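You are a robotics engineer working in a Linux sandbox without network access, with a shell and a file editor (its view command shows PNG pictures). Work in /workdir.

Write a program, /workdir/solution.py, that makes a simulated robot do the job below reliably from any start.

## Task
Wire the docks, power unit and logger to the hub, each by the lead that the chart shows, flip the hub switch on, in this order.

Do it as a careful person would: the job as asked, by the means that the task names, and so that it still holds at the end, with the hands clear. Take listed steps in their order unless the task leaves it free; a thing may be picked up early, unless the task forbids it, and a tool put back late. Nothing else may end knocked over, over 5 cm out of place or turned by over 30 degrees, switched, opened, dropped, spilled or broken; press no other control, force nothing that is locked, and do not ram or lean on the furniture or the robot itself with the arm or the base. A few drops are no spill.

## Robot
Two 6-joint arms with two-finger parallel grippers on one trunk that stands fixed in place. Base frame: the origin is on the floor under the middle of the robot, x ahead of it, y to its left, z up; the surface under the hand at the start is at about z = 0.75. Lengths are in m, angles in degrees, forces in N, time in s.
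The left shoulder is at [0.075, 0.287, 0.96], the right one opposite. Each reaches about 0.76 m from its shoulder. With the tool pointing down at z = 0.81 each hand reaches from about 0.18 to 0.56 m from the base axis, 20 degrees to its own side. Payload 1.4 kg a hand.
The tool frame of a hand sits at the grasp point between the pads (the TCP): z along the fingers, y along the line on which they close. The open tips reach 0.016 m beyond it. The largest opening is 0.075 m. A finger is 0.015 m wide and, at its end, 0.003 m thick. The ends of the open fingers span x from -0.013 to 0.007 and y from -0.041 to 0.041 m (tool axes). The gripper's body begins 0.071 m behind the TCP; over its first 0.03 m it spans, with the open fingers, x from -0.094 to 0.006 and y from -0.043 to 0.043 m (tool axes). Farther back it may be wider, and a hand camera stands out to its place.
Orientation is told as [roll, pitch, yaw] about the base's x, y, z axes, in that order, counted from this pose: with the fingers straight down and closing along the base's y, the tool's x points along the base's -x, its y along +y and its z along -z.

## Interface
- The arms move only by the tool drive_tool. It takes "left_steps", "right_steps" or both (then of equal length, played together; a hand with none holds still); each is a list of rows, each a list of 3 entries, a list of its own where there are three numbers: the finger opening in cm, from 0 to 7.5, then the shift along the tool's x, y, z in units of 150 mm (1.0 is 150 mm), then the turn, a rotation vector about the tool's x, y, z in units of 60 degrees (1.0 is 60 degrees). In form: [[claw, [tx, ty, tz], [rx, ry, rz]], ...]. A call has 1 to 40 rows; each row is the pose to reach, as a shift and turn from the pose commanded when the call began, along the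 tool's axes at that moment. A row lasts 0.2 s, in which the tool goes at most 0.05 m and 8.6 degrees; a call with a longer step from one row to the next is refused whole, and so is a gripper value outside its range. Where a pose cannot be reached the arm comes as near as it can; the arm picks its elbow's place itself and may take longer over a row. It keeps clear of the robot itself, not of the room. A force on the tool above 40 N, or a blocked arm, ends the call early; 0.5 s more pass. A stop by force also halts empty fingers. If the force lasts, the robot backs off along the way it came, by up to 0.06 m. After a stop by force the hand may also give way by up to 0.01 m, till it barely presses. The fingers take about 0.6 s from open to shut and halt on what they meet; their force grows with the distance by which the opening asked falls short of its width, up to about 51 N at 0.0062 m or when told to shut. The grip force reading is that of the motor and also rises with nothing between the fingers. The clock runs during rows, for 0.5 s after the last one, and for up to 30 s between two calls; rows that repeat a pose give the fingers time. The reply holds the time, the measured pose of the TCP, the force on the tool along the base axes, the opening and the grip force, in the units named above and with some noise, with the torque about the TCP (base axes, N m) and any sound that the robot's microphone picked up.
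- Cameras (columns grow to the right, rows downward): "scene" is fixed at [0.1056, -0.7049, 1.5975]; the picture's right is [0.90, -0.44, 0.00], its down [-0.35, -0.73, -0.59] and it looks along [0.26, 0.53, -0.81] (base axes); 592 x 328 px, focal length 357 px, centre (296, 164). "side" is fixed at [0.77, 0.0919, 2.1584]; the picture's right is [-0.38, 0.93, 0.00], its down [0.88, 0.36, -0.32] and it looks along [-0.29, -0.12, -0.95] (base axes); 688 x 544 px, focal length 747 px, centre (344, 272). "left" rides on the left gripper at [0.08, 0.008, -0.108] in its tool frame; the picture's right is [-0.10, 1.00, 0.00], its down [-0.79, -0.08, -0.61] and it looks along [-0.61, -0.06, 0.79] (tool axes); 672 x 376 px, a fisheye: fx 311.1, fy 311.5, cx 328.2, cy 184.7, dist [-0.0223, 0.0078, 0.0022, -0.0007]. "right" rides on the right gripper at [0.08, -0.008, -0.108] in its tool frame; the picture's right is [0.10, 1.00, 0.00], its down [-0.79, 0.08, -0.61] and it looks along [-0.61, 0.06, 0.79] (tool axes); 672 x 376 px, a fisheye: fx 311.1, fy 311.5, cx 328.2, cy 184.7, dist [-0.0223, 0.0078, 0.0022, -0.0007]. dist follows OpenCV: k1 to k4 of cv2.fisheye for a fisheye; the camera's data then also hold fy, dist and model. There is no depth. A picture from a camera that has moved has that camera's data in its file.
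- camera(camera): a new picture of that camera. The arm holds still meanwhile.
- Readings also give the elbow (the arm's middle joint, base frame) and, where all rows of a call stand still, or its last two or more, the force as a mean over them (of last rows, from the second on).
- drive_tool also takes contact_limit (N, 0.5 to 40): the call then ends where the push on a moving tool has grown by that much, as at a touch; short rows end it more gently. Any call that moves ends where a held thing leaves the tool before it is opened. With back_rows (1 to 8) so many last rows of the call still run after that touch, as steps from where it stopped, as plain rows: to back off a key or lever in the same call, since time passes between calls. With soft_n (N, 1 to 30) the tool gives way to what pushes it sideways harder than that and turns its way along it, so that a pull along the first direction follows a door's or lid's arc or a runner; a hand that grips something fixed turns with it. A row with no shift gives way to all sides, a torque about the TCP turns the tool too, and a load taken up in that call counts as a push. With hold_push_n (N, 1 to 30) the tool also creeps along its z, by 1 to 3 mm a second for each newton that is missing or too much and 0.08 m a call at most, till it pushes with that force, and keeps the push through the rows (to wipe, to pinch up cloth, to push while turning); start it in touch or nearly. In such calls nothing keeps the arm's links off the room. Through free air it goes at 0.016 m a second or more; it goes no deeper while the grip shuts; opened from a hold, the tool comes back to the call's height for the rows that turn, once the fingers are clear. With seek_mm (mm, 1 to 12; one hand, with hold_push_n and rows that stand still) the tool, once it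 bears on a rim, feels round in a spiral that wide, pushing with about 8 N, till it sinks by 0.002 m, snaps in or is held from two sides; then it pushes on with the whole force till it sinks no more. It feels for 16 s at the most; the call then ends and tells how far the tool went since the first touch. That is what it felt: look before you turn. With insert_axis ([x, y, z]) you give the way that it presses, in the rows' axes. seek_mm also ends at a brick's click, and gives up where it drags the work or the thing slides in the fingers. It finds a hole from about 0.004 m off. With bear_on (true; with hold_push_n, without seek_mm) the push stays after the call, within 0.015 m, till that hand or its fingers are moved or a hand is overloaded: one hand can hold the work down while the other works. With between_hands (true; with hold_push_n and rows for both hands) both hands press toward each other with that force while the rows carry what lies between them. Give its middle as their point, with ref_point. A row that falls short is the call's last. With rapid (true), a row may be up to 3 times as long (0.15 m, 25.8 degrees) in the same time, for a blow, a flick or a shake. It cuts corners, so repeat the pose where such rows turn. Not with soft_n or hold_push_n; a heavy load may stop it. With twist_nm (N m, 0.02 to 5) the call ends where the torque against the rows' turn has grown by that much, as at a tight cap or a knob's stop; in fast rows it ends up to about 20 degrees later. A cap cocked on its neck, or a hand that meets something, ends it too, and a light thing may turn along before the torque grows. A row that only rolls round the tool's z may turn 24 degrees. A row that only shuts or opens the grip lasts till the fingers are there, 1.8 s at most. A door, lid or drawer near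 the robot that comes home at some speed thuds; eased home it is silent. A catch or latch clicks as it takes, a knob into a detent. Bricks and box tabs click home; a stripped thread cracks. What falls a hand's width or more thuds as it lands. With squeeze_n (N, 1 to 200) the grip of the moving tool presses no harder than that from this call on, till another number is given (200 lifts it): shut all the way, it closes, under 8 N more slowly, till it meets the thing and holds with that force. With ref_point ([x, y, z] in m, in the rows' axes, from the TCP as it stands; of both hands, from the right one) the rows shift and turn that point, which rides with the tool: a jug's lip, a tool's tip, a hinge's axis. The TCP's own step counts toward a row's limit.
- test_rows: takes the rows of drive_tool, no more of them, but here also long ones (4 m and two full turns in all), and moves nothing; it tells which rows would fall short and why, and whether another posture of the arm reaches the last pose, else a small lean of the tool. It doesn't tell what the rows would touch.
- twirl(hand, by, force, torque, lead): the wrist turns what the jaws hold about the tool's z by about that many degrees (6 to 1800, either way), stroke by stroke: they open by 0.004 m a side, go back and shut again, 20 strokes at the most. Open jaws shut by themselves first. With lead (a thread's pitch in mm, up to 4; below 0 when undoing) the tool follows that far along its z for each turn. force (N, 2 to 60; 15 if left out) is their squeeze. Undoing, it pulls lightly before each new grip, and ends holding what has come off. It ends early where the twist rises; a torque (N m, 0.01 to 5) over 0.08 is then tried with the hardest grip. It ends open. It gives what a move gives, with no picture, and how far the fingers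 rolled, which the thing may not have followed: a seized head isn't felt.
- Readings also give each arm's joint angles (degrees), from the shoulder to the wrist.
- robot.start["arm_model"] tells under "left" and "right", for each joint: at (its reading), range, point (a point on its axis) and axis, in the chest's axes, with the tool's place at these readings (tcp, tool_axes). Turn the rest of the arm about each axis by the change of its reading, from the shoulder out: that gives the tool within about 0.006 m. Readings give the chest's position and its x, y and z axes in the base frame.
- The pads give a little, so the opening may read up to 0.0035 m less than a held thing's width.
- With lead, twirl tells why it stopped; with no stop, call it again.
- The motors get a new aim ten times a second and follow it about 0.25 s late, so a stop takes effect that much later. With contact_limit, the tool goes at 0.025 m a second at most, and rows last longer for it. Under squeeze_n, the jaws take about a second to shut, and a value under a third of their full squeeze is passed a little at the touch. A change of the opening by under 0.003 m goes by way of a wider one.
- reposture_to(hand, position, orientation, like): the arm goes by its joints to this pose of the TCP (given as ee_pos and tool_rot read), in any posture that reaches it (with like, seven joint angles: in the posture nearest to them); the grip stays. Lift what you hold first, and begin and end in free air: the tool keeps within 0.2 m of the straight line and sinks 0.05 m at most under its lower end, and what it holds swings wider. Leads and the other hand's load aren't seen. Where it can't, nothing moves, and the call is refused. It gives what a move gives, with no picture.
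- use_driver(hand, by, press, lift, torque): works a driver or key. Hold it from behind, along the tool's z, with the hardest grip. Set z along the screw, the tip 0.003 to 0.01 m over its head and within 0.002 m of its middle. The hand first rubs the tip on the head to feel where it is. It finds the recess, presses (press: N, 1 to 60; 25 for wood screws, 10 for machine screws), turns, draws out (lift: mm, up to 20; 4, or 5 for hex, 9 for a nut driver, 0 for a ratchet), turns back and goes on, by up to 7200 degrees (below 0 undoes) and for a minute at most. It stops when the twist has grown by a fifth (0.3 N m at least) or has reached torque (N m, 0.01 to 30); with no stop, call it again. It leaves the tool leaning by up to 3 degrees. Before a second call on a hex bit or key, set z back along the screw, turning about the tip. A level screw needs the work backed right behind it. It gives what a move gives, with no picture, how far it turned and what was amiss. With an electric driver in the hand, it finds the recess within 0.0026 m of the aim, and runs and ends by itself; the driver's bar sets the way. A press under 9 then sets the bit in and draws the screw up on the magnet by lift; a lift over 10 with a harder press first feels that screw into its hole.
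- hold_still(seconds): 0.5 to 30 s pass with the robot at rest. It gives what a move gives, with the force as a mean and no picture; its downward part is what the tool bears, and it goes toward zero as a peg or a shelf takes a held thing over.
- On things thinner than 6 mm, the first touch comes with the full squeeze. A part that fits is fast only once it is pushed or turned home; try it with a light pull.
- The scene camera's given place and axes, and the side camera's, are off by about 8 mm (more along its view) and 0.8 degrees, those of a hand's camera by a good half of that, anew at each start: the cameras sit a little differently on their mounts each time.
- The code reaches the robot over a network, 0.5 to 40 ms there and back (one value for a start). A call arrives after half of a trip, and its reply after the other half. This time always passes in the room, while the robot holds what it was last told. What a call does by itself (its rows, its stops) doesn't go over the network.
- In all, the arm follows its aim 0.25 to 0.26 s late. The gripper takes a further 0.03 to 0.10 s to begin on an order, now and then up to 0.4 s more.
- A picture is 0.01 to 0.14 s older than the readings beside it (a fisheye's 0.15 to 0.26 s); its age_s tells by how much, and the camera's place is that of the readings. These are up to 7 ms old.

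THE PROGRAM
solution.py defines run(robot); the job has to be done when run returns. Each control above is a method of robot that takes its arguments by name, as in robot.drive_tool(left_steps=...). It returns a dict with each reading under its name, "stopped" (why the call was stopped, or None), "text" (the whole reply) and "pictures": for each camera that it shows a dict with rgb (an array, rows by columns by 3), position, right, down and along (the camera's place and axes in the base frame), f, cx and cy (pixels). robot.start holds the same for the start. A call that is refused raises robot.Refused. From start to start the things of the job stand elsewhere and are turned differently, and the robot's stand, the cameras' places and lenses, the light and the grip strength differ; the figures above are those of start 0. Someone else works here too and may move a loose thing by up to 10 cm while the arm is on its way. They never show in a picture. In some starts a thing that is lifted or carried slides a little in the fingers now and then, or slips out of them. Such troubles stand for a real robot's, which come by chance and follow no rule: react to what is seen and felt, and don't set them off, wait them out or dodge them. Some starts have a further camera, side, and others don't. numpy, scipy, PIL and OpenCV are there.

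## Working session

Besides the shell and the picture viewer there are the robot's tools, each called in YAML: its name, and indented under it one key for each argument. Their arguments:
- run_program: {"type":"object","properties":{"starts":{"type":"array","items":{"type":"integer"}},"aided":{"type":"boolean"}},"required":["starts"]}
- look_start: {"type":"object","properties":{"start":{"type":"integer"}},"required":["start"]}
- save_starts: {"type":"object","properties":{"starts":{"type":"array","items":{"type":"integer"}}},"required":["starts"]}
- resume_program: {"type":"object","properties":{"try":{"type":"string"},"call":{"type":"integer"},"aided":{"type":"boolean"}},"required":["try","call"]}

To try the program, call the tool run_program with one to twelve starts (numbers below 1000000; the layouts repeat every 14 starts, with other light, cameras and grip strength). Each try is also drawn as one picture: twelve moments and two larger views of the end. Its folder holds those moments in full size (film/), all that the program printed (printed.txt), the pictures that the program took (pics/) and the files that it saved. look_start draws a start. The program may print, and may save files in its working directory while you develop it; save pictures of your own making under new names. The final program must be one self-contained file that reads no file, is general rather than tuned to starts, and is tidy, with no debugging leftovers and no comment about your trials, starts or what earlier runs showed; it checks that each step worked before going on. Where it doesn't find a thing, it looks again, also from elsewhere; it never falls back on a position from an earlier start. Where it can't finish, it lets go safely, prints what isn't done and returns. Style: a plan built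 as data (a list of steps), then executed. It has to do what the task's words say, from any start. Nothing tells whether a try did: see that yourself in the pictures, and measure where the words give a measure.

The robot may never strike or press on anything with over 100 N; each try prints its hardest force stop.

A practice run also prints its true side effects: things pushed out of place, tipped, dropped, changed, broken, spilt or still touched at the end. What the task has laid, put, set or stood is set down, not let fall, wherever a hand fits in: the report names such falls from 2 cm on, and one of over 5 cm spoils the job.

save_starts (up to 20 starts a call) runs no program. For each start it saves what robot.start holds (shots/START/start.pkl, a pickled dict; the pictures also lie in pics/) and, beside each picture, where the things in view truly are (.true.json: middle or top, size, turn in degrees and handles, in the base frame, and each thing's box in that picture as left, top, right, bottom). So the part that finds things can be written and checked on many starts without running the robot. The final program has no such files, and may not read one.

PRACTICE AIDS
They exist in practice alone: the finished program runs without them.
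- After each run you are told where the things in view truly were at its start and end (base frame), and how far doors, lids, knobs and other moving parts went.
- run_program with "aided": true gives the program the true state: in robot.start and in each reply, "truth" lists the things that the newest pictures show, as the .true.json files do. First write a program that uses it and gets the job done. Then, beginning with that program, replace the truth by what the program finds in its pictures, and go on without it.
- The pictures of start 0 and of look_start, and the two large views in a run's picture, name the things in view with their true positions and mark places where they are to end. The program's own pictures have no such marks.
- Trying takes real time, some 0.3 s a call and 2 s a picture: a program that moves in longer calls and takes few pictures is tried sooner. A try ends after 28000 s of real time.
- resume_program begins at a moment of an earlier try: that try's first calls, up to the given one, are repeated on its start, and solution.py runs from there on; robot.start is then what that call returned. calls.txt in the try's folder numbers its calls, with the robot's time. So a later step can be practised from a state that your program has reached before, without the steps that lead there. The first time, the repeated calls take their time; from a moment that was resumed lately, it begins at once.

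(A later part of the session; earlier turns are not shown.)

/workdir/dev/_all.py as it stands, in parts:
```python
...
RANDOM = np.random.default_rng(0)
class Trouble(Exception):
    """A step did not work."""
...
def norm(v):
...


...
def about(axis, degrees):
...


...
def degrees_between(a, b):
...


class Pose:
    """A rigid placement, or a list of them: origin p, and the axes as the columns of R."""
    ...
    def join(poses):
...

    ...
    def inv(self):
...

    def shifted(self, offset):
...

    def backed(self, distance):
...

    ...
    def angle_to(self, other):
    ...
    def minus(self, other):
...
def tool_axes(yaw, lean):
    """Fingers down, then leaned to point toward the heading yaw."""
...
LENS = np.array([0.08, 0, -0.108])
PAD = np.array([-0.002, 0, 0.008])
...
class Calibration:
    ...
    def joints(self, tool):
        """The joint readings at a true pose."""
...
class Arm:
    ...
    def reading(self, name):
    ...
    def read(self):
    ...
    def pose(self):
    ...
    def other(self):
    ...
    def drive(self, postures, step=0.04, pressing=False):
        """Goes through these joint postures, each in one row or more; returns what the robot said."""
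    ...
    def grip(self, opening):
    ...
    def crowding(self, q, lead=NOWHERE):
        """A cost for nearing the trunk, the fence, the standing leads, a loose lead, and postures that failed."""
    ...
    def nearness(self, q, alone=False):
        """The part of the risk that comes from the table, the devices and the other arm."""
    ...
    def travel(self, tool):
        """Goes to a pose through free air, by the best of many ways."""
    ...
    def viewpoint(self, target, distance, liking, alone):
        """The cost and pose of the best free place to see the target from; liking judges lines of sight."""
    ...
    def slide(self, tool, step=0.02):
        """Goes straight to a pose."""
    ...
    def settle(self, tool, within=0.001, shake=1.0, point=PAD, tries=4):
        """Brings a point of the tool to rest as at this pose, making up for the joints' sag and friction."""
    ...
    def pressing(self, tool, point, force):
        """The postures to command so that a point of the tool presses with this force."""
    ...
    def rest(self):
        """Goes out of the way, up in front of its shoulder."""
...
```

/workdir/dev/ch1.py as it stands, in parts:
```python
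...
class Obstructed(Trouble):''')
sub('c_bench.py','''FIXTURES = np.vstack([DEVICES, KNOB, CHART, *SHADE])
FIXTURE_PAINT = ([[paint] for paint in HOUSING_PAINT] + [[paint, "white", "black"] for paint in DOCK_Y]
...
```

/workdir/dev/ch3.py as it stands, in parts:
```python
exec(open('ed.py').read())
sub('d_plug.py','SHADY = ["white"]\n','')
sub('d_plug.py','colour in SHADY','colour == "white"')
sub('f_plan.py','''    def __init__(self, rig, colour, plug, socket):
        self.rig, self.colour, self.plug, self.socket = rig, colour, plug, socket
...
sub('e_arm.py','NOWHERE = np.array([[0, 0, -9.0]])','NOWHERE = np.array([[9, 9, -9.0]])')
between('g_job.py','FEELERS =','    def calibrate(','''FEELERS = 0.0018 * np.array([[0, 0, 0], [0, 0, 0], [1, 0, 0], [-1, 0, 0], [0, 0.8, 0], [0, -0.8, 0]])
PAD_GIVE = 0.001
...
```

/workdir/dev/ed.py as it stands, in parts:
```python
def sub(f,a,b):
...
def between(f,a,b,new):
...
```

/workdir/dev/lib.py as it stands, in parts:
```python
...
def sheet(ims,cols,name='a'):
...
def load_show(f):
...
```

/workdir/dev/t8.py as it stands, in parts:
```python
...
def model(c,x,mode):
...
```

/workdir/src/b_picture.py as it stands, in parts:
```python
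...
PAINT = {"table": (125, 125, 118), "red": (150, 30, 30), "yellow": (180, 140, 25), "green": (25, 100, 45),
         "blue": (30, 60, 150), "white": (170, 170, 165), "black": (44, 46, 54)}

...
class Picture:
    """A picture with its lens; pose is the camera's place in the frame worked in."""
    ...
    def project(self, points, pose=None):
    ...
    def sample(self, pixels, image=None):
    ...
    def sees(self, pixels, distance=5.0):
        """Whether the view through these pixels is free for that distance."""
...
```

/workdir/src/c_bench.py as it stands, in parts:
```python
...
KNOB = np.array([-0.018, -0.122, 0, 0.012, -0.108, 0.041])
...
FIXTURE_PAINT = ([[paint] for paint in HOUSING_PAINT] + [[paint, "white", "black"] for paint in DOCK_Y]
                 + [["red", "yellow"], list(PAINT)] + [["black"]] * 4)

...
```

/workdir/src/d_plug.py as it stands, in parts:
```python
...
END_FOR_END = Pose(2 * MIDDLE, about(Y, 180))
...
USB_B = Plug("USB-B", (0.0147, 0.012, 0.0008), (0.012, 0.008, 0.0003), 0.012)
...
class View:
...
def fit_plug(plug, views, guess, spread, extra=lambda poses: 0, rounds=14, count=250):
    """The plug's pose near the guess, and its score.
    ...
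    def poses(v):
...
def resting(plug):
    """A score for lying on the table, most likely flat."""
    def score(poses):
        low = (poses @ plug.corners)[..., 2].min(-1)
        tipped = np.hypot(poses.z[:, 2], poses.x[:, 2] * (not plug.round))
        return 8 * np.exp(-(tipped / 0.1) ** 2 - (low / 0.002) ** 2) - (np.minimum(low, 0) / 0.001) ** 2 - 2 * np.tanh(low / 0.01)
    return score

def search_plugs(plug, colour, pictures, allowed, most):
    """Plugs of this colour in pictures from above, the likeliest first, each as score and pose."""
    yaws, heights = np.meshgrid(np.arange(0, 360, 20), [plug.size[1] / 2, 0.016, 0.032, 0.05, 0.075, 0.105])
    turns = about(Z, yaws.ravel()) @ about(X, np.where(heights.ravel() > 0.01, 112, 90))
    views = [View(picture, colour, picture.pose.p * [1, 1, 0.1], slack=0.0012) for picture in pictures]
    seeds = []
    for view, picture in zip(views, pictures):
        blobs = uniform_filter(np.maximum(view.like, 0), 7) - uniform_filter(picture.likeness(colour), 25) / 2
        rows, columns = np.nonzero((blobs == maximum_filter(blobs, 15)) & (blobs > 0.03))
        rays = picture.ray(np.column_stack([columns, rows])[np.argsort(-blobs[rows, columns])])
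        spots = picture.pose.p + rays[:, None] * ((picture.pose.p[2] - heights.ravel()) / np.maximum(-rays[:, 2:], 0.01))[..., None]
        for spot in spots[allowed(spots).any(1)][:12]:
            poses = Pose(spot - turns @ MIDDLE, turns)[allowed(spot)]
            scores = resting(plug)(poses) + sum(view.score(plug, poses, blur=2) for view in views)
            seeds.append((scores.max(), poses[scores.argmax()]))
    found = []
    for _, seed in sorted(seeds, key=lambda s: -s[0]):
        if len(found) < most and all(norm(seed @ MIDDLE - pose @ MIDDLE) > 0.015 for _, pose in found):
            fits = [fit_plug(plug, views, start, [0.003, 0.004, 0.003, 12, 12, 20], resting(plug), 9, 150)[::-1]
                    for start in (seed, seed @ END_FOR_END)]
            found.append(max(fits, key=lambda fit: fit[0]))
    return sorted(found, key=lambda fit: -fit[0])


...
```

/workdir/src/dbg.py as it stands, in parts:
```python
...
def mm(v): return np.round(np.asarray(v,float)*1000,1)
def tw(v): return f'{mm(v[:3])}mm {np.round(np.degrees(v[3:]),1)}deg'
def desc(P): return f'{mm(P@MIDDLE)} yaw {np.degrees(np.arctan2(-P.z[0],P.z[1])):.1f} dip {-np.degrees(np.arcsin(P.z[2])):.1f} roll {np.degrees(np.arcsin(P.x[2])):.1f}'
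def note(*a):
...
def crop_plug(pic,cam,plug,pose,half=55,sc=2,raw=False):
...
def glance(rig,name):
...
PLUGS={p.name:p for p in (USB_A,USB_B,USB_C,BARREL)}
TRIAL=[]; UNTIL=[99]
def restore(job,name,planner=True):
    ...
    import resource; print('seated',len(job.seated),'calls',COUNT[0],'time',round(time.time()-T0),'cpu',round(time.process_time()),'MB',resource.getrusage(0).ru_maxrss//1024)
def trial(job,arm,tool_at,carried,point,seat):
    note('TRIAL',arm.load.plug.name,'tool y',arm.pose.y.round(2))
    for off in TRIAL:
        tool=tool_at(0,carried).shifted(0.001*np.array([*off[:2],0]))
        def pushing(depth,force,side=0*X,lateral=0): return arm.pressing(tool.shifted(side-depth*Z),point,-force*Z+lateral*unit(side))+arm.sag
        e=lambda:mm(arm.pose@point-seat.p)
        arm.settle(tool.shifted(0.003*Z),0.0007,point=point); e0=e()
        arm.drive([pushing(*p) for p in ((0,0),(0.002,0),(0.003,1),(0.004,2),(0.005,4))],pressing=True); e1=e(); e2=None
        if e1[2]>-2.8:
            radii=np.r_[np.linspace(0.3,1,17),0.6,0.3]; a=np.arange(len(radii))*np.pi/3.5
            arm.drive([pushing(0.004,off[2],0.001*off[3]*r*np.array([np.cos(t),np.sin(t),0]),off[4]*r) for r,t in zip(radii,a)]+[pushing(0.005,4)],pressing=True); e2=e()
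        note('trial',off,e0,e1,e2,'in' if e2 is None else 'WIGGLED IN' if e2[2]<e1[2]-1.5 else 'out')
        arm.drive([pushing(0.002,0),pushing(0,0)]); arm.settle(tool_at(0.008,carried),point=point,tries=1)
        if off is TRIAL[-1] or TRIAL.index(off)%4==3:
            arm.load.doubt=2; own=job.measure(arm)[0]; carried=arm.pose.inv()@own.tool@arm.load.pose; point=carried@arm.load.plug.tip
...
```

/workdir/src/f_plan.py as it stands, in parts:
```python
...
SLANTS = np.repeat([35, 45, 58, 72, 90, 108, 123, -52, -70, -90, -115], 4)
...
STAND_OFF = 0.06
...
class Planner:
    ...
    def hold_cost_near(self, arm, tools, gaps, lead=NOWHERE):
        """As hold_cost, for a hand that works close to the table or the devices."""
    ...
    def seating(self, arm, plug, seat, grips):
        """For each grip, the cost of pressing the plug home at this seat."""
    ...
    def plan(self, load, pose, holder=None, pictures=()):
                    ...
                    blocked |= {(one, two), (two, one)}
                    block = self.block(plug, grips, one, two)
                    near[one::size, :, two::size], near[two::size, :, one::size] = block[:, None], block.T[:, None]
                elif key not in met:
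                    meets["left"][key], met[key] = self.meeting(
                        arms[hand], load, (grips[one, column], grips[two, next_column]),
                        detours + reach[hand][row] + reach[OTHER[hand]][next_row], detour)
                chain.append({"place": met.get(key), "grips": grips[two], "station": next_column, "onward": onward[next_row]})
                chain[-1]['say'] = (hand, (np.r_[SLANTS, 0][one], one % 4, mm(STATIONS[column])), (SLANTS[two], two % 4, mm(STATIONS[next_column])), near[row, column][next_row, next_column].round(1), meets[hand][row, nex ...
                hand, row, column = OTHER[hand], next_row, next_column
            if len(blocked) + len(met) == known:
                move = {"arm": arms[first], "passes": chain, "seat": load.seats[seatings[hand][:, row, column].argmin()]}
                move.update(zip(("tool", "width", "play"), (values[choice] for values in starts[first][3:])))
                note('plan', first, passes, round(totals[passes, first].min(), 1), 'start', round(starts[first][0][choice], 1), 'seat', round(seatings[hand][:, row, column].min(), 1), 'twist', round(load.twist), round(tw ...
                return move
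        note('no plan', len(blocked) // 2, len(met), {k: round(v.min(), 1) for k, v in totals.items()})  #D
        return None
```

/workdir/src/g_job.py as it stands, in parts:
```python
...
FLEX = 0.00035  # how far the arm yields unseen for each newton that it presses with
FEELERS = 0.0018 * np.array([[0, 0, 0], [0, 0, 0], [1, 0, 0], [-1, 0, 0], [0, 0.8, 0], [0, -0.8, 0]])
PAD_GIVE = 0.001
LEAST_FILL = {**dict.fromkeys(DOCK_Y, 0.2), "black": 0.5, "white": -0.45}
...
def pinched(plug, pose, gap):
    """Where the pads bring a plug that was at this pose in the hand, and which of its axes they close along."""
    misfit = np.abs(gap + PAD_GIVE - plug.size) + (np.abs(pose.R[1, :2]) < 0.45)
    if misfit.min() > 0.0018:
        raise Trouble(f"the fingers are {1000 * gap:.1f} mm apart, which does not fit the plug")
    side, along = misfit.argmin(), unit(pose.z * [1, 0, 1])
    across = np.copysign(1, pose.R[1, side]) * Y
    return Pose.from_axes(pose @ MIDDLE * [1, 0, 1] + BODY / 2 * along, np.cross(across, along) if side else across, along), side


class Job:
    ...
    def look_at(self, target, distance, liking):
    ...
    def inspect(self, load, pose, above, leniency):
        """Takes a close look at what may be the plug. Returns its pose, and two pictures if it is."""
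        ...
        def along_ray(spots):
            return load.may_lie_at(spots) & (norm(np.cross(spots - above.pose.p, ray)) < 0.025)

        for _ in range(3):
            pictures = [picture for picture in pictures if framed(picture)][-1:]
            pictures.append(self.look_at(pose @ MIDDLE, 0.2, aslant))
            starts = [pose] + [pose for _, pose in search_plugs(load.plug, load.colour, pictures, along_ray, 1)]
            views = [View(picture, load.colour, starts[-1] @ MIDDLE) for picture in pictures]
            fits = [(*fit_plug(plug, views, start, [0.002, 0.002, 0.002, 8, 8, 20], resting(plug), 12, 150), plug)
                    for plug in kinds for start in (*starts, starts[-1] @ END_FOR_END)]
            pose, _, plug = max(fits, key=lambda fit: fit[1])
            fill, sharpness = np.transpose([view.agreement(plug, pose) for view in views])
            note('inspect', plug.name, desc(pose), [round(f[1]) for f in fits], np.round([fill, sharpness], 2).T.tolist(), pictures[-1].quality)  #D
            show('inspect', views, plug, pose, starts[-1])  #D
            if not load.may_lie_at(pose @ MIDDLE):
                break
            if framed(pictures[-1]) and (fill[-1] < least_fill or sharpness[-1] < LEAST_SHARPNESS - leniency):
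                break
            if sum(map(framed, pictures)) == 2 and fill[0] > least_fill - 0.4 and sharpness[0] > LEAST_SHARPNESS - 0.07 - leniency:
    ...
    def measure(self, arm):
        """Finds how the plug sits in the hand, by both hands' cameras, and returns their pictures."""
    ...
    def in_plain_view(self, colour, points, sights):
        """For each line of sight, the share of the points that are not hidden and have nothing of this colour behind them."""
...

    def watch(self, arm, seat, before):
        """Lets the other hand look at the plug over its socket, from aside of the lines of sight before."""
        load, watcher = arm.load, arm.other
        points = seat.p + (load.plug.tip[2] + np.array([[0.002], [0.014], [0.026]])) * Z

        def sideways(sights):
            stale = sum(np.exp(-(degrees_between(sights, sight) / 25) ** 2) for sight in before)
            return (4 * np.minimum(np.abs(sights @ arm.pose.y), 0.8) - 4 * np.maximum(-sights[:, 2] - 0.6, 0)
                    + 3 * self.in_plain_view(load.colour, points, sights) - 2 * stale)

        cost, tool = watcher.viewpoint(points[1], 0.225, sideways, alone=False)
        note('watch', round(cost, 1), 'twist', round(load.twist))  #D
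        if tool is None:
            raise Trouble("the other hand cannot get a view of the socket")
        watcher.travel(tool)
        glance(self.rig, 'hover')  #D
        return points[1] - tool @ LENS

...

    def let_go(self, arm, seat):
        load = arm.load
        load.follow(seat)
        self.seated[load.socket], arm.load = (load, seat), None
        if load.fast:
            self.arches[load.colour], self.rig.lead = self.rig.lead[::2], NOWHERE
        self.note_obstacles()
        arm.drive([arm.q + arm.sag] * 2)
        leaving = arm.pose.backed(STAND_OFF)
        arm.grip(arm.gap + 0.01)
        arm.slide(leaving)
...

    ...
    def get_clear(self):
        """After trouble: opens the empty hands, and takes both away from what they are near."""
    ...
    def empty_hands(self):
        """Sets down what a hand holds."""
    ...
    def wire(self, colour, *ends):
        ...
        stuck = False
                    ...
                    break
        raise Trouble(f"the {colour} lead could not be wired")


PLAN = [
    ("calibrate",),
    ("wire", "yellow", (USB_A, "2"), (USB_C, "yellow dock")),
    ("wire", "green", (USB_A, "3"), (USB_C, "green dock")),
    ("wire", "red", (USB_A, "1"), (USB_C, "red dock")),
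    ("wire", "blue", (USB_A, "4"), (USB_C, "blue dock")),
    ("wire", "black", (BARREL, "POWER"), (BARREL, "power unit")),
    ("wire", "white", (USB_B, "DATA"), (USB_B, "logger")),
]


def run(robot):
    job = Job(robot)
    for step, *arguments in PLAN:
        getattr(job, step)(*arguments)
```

View /workdir/view/a.png

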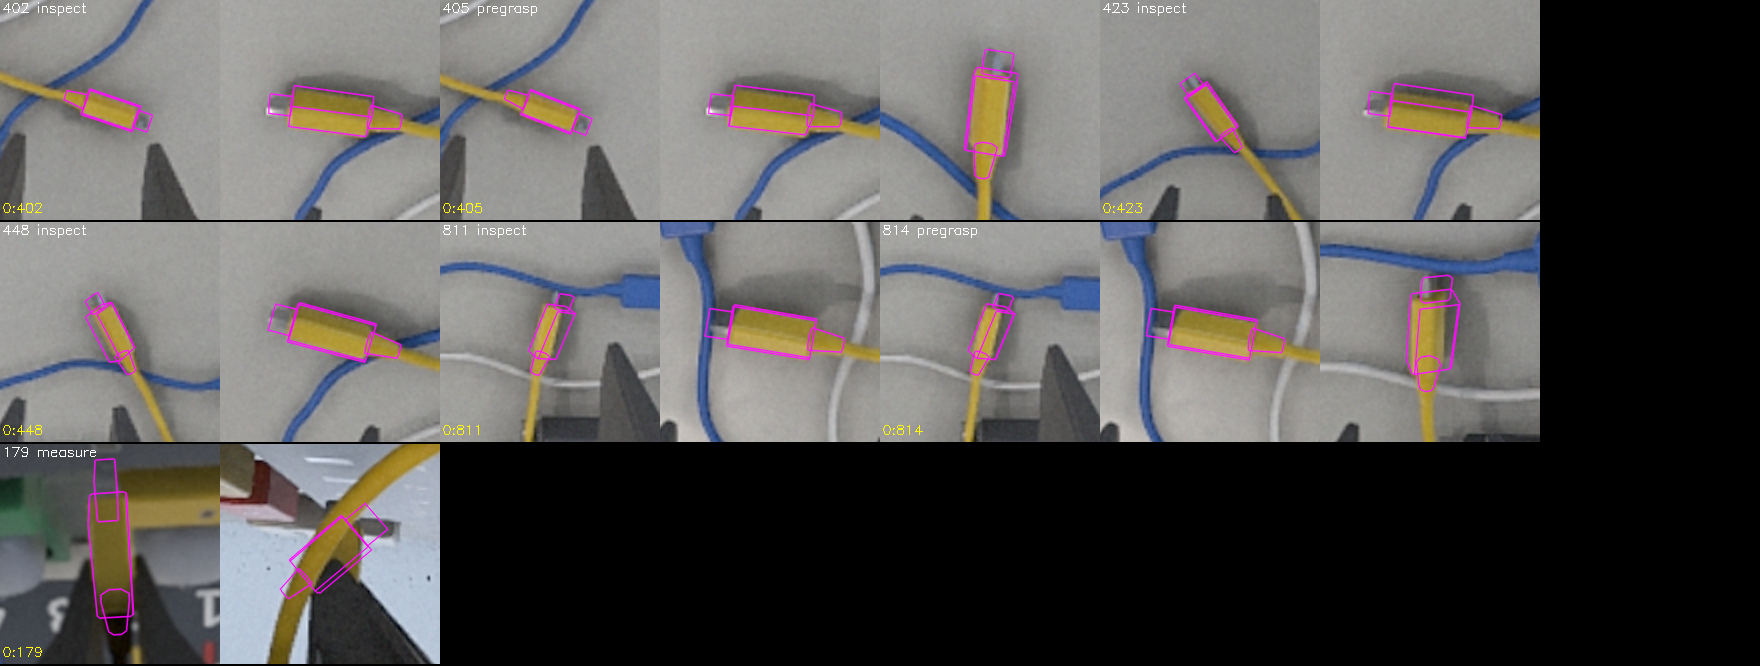

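```bash
cd /workdir/dev; cat > ch4.py <<'E'
exec(open('ed.py').read())
sub('f_plan.py','(SLANTS[two], two % 4','(np.r_[SLANTS, 0][two], two % 4')
sub('d_plug.py','''        tipped = np.hypot(poses.z[:, 2], poses.x[:, 2] * (not plug.round))
''','''        rolled = np.minimum(np.abs(poses.x[:, 2]), np.abs(poses.y[:, 2]) + 0.08) * (not plug.round)
        tipped = np.hypot(poses.z[:, 2], rolled)
''')
sub('d_plug.py','''def search_plugs(''','''def fit_resting(plug, views, starts):
    """The pose and score of a loose plug near one of these starts, whichever way it is rolled."""
    def best_of(poses):
        return max((fit_plug(plug, views, pose, [0.002, 0.002, 0.002, 8, 8, 20], resting(plug), 12, 150) for pose in poses),
                   key=lambda fit: fit[1])

    first = best_of([*starts, starts[-1] @ END_FOR_END])
    if plug.round:
        return first
    return max(first, best_of(first[0] @ Pose(R=about(Z, roll)) for roll in (50, 90, 130)), key=lambda fit: fit[1])


def search_plugs(''')
sub('g_job.py','''            fits = [(*fit_plug(plug, views, start, [0.002, 0.002, 0.002, 8, 8, 20], resting(plug), 12, 150), plug)
                    for plug in kinds for start in (*starts, starts[-1] @ END_FOR_END)]
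''','''            fits = [(*fit_resting(plug, views, starts), plug) for plug in kinds]
''')
sub('g_job.py','''    misfit = np.abs(gap + PAD_GIVE - plug.size) + (np.abs(pose.R[1, :2]) < 0.45)
''','''    near_metal = (pose.inv() @ PAD)[2] > -0.01  # there a gap that fits the wrong side means that only the metal is held
    misfit = np.abs(gap + PAD_GIVE - plug.size) + (np.abs(pose.R[1, :2]) < 0.45) * (1 if near_metal else 0.0003)
''')
between('g_job.py','FEELERS =','PAD_GIVE =','''SWEEPS = [None, None, X, Y, -X]  # for each try at a socket: the way along which the tip first pushes leads aside
''')
between('g_job.py','    def watch(','    def let_go(','''    def watch(self, arm, seat, sights):
        """Lets the other hand look at the plug over its socket, along a new line of sight that is added to sights."""
        load, watcher = arm.load, arm.other
        points = seat.p + (load.plug.tip[2] + np.array([[0.002], [0.014], [0.026]])) * Z
        leads = np.vstack([self.rig.lead[6:], self.rig.cords])

        def sideways(lines):
            stale = sum(np.exp(-(degrees_between(lines, sight) / 25) ** 2) for sight in sights)
            crossed = np.exp(-(degrees_between(lines[:, None], points[1] - leads).min(1) / 12) ** 2)
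            return (4 * np.minimum(np.abs(lines @ arm.pose.y), 0.8) - 4 * np.maximum(-lines[:, 2] - 0.6, 0)
                    + 3 * self.in_plain_view(load.colour, points, lines) - 2 * stale - crossed)

        cost, tool = watcher.viewpoint(points[1], 0.225, sideways, alone=False)
        note('watch', round(cost, 1), 'twist', round(load.twist))  #D
        if tool is None:
            raise Trouble("the other hand cannot get a view of the socket")
        watcher.travel(tool)
        sights.append(points[1] - tool @ LENS)
        glance(self.rig, 'hover')  #D

    def aim_at(self, arm, seat, sights):
        """Measures the plug over its socket. Returns the tool's pose with the tip at the mouth, and the tip in the tool's frame."""
        load = arm.load
        for _ in range(3):
            before, own = load.pose, self.measure(arm)[0]
            if before.angle_to(load.pose) > 10:
                load.pose, load.doubt = before, 2
                self.watch(arm, seat, sights)
                own = self.measure(arm)[0]
            carried = arm.pose.inv() @ own.tool @ load.pose
            tool, tip = seat.backed(load.plug.tip[2]) @ carried.inv(), carried @ load.plug.tip
            if before.angle_to(load.pose) < 5:
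                break
            if self.planner.seating(arm, load.plug, seat, Pose.join([load.pose.inv()])) > 12:
                raise Trouble(f"the {load.colour} plug has turned in the fingers")
            arm.settle(tool.shifted(0.012 * Z), point=tip, tries=1)
        return tool, tip

    def insert(self, arm, seat):
        load, sights = arm.load, []
        tool = seat.backed(load.plug.tip[2]) @ load.pose.inv()
        descent = arm.model.joints(tool.shifted([0.05 * Z, 0 * Z]))
        if (arm.nearness(descent) - arm.nearness(descent, alone=True)).max() > 1:
            arm.other.rest()
        arm.travel(tool.shifted(0.045 * Z))
        arm.settle(tool.shifted(0.012 * Z), tries=1)
        for attempt, sweep in enumerate(SWEEPS):
            if attempt % 2 == 0:
                self.watch(arm, seat, sights)
            tool, tip = self.aim_at(arm, seat, sights)
            if sweep is not None:
                way = tool.shifted([0.012 * (Z - sweep), 0.002 * Z - 0.012 * sweep, 0.002 * Z + 0.012 * sweep])
                arm.drive(arm.model.joints(way) + arm.sag, 0.006)
            if self.press(arm, tool, tip):
                return self.let_go(arm, seat)
            arm.settle(tool.shifted(0.01 * Z), point=tip, tries=1)
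        arm.failures.append((arm.q, 25))
        raise Trouble(f"the {load.colour} plug did not go into the socket {load.socket}")

    def press(self, arm, tool, tip):
        """Presses the plug's tip down from this pose, if need be feeling round for the socket. Returns whether it snapped in."""
        def pushing(depth, force, aside=0 * X):
            return arm.pressing(tool.shifted(0.004 * aside - depth * Z), tip, 1.5 * aside - force * Z) + arm.sag

        straight = [pushing(depth, force) for depth, force in ((0, 0), (0.002, 0), (0.003, 1), (0.004, 2))]
        radii = np.concatenate([np.linspace(0.3, 1.1, 17), [0.6, 0.3]])
        spiral = about(Z, RANDOM.uniform(0, 360) + 51.0 * np.arange(len(radii))) @ X * radii[:, None]
        arm.settle(tool.shifted(0.003 * Z), 0.0007, point=tip)
        for way in (straight, [pushing(0.004, 2, aside) for aside in spiral]):
            said = arm.drive(way + [pushing(0.005, 4), pushing(0.006, 6)], pressing=True)
            note('press' if way is straight else 'wiggle', mm(arm.pose @ tip - tool @ tip), 'snap' in said, arm.reading('force'))  #D
            for force in (10, 14, 18, 22):
                if "snap" in said or "blocked" in said or (tool @ tip - arm.pose @ tip)[2] < 0.0012 + FLEX * (force - 4):
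                    break
                said = arm.drive([pushing(arm.load.plug.tip[2], force)] * 2, pressing=True)
                note('home', force, mm(arm.pose @ tip - tool @ tip), 'snap' in said, arm.reading('force'))  #D
            if "snap" in said:
                return True
        keep = arm.load.pose; self.measure(arm); arm.load.pose = keep  #D
        arm.load.doubt = 2
        arm.drive(straight[1::-1])
        return False

''')
sub('g_job.py','''        raise Trouble(f"the {colour} lead could not be wired")
''','''        raise Trouble(f"the {colour} lead could not be wired")

    def find_knob(self):
        """The middle of the top of the switch's knob, as it is seen."""
        picture = self.look_at(KNOB_TOP, 0.2, lambda sights: 4 * sights @ [0.5, 0, -0.85])
        spots = KNOB_TOP + 0.001 * np.array([[x, y, 0] for x in range(-14, 15) for y in range(-4, 5)])
        inside = RANDOM.uniform([-0.0065, -0.007, -0.013], [0.0065, 0.007, 0], (400, 3))
        match = picture.sample(picture.project(spots[:, None] + inside), picture.likeness("orange")).mean(1)
        note('knob', mm(spots[match.argmax()]), match.max().round(2), picture.quality)  #D
        if match.max() < 0.4:
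            raise Trouble("the switch was not seen")
        return spots[match.argmax()]

    def slide_knob(self, knob, force):
        """Takes the knob between two fingers and slides it to ON."""
        turns = tool_axes(RANDOM.uniform(-12, 12, 300), RANDOM.uniform(25, 50, 300))
        tools, opening = Pose(knob + 0.001 * Z - turns @ PAD, turns), KNOB[4] - KNOB[1] + 0.01
        costs = {arm: self.planner.hold_cost_near(arm, tools, opening) + np.abs(tools.y[:, 0]) * 20
                 + arm.crowding(arm.model.joints(tools.shifted(KNOB_TRAVEL * X))) for arm in self.arms.values()}
        arm = min(costs, key=lambda arm: costs[arm].min())
        tool = tools[costs[arm].argmin()]
        note('slide', arm.hand, costs[arm].min().round(1), tool.z.round(2))  #D
        if not np.isfinite(costs[arm].min()):
            raise Trouble("no hand can get at the switch")
        arm.other.rest()
        arm.opening = opening
        arm.travel(tool.backed(STAND_OFF))
        arm.settle(tool.backed(0.02), 0.0015, tries=3)
        arm.settle(tool, 0.0015, 0.5, tries=2)
        if arm.grip(0) < 0.008:
            raise Trouble("the fingers missed the switch")
        said = arm.drive([arm.pressing(tool.shifted(share * KNOB_TRAVEL * X), PAD, share ** 0.5 * force * X) + arm.sag
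                          for share in (0.1, 0.25, 0.4, 0.55, 0.7, 0.85, 1, 1)], pressing=True)
        note('slid', mm(arm.gap), tw(arm.pose.minus(tool)), arm.reading('force'))  #D
        glance(self.rig, 'switch')  #D
        arm.drive([arm.q + arm.sag] * 2)
        leaving = arm.pose.backed(STAND_OFF)
        arm.grip(opening)
        arm.slide(leaving)

    def switch_on(self):
        for force in (5, 8, 11, 11, 14, None):
            try:
                knob = self.find_knob()
                if knob[0] > KNOB_TOP[0] + 0.3 * KNOB_TRAVEL:
                    return
                if force:
                    self.slide_knob(knob, force)
            except Trouble as trouble:
                note('TROUBLE', trouble)  #D
                self.get_clear()
        raise Trouble("the switch did not go to ON")

    def withdraw(self):
        """Takes both hands, empty, out of the way."""
        self.empty_hands()
        for arm in self.arms.values():
            for _ in range(3):
                with suppress(Trouble):
                    arm.rest()
''')
sub('g_job.py','''(USB_B, "logger")),
''','''(USB_B, "logger")),
    ("switch_on",),
    ("withdraw",),
''')
sub('c_bench.py','''CHART =''','''KNOB_TOP, KNOB_TRAVEL = np.array([-0.0025, -0.115, 0.041]), 0.019  # half way between OFF and ON, which is toward the docks
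CHART =''')
sub('c_bench.py','[["red", "yellow"], list(PAINT)]','[["red", "yellow"], list(PAINT)]')
sub('b_picture.py','''"black": (44, 46, 54)}''','''"black": (44, 46, 54), "orange": (190, 85, 25)}''')
between('dbg.py','def trial(','_jinit=','')
sub('dbg.py','TRIAL=[]; ','')
E
python3 ch4.py; cat > t12.py <<'E'
exec(open('z1.py').read().split("if __name__")[0])
ims=[]
for t in sys.argv[2:]:
    s,n=t.split(':'); views,plug,pose,guess=load_show(glob.glob(f'/workdir/runs/{int(sys.argv[1]):03d}_start{s}/show/{int(n):04d}_*inspect.pkl')[0])
    new,sc=fit_resting(plug,views,[pose,guess]); print(t,desc(pose),'->',desc(new),round(sc))
    ims.append(np.hstack([crop_plug(v.picture,v.camera,plug,new,half=45) for v in views]))
sheet(ims,4)
E
python3 t12.py 29 0:402 0:423 0:448 0:811 0:835 0:859 0:889 0:928
cat > t13.py <<'E'
exec(open('lib.py').read())
# knob in stored pictures
for d in sorted(glob.glob('/workdir/runs/028_start*')):
    out=[]
    for f in sorted(glob.glob(d+'/show/*inspect.pkl'))[:14]:
        data,pp,depth,behind,args=pickle.load(open(f,'rb'))[0][-1]; p=Picture(data); p.pose=Pose(*pp); p.depth=depth.astype(np.float32)
        dist=norm(KNOB_TOP-p.pose.p); px=p.project(KNOB_TOP)
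        if dist>0.3 or not p.sees(px,dist-0.03) or abs(px[0]-336)>200: continue
        spots = KNOB_TOP + 0.001 * np.array([[x, y, 0] for x in range(-14, 15) for y in range(-4, 5)])
        inside = RANDOM.uniform([-0.0065, -0.007, -0.013], [0.0065, 0.007, 0], (400, 3))
        m=p.sample(p.project(spots[:,None]+inside),p.likeness('orange')).mean(1); out.append((mm(spots[m.argmax()])[:2].tolist(),round(float(m.max()),2)))
    print(d[-1],out[:6])
E
python3 t13.py
```

```text
0:402 [-131.4 -159.1    7.8] yaw 120.8 dip -1.8 roll -9.0 -> [-131.7 -158.6    8.9] yaw 119.6 dip -2.8 roll 74.8 180
0:423 [-131.3 -159.7    5.1] yaw 116.7 dip -1.8 roll 2.4 -> [-132.3 -159.1    8. ] yaw 117.8 dip -2.4 roll 68.1 176
0:448 [-131.9 -159.5    7. ] yaw 118.9 dip -1.1 roll 45.4 -> [-132.8 -158.7    7.9] yaw 117.3 dip -2.4 roll 67.5 169
0:811 [ -87.1 -127.7   12.7] yaw 71.9 dip -2.7 roll 35.5 -> [ -86.8 -129.2   11.8] yaw 72.8 dip -0.0 roll 87.3 165
0:835 [ -86.3 -128.4    9.1] yaw 70.6 dip -2.6 roll -19.2 -> [ -86.6 -128.8    7.7] yaw 73.8 dip 1.9 roll 88.1 171
0:859 [ -87.5 -130.7    5.1] yaw 75.4 dip 2.9 roll -2.6 -> [ -86.9 -129.4    6.9] yaw 72.3 dip -0.1 roll 89.8 176
0:889 [-114.6 -135.1    6.3] yaw 75.6 dip 2.8 roll 25.5 -> [-114.3 -135.8    7.8] yaw 77.0 dip 1.2 roll 75.7 163
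0:928 [-115.  -137.7    7.6] yaw 78.7 dip 2.6 roll -68.9 -> [-115.3 -138.1    7.7] yaw 78.4 dip 2.5 roll -69.6 162
0 [([-13.5, -116.0], 0.84), ([-13.5, -114.0], 0.82), ([-13.5, -115.0], 0.74)]
1 [([-12.5, -119.0], 0.71), ([-14.5, -115.0], 0.73), ([-13.5, -114.0], 0.73)]
2 [([-13.5, -115.0], 0.9), ([-14.5, -115.0], 0.84), ([-13.5, -115.0], 0.83)]
4 [([-12.5, -114.0], 0.72), ([-13.5, -115.0], 0.74), ([-13.5, -115.0], 0.86), ([-13.5, -115.0], 0.7), ([-13.5, -116.0], 0.77)]
6 [([-14.5, -114.0], 0.8)]
7 [([-13.5, -115.0], 0.82), ([-12.5, -114.0], 0.71), ([-13.5, -116.0], 0.85), ([-12.5, -115.0], 0.82), ([-13.5, -115.0], 0.84)]
```

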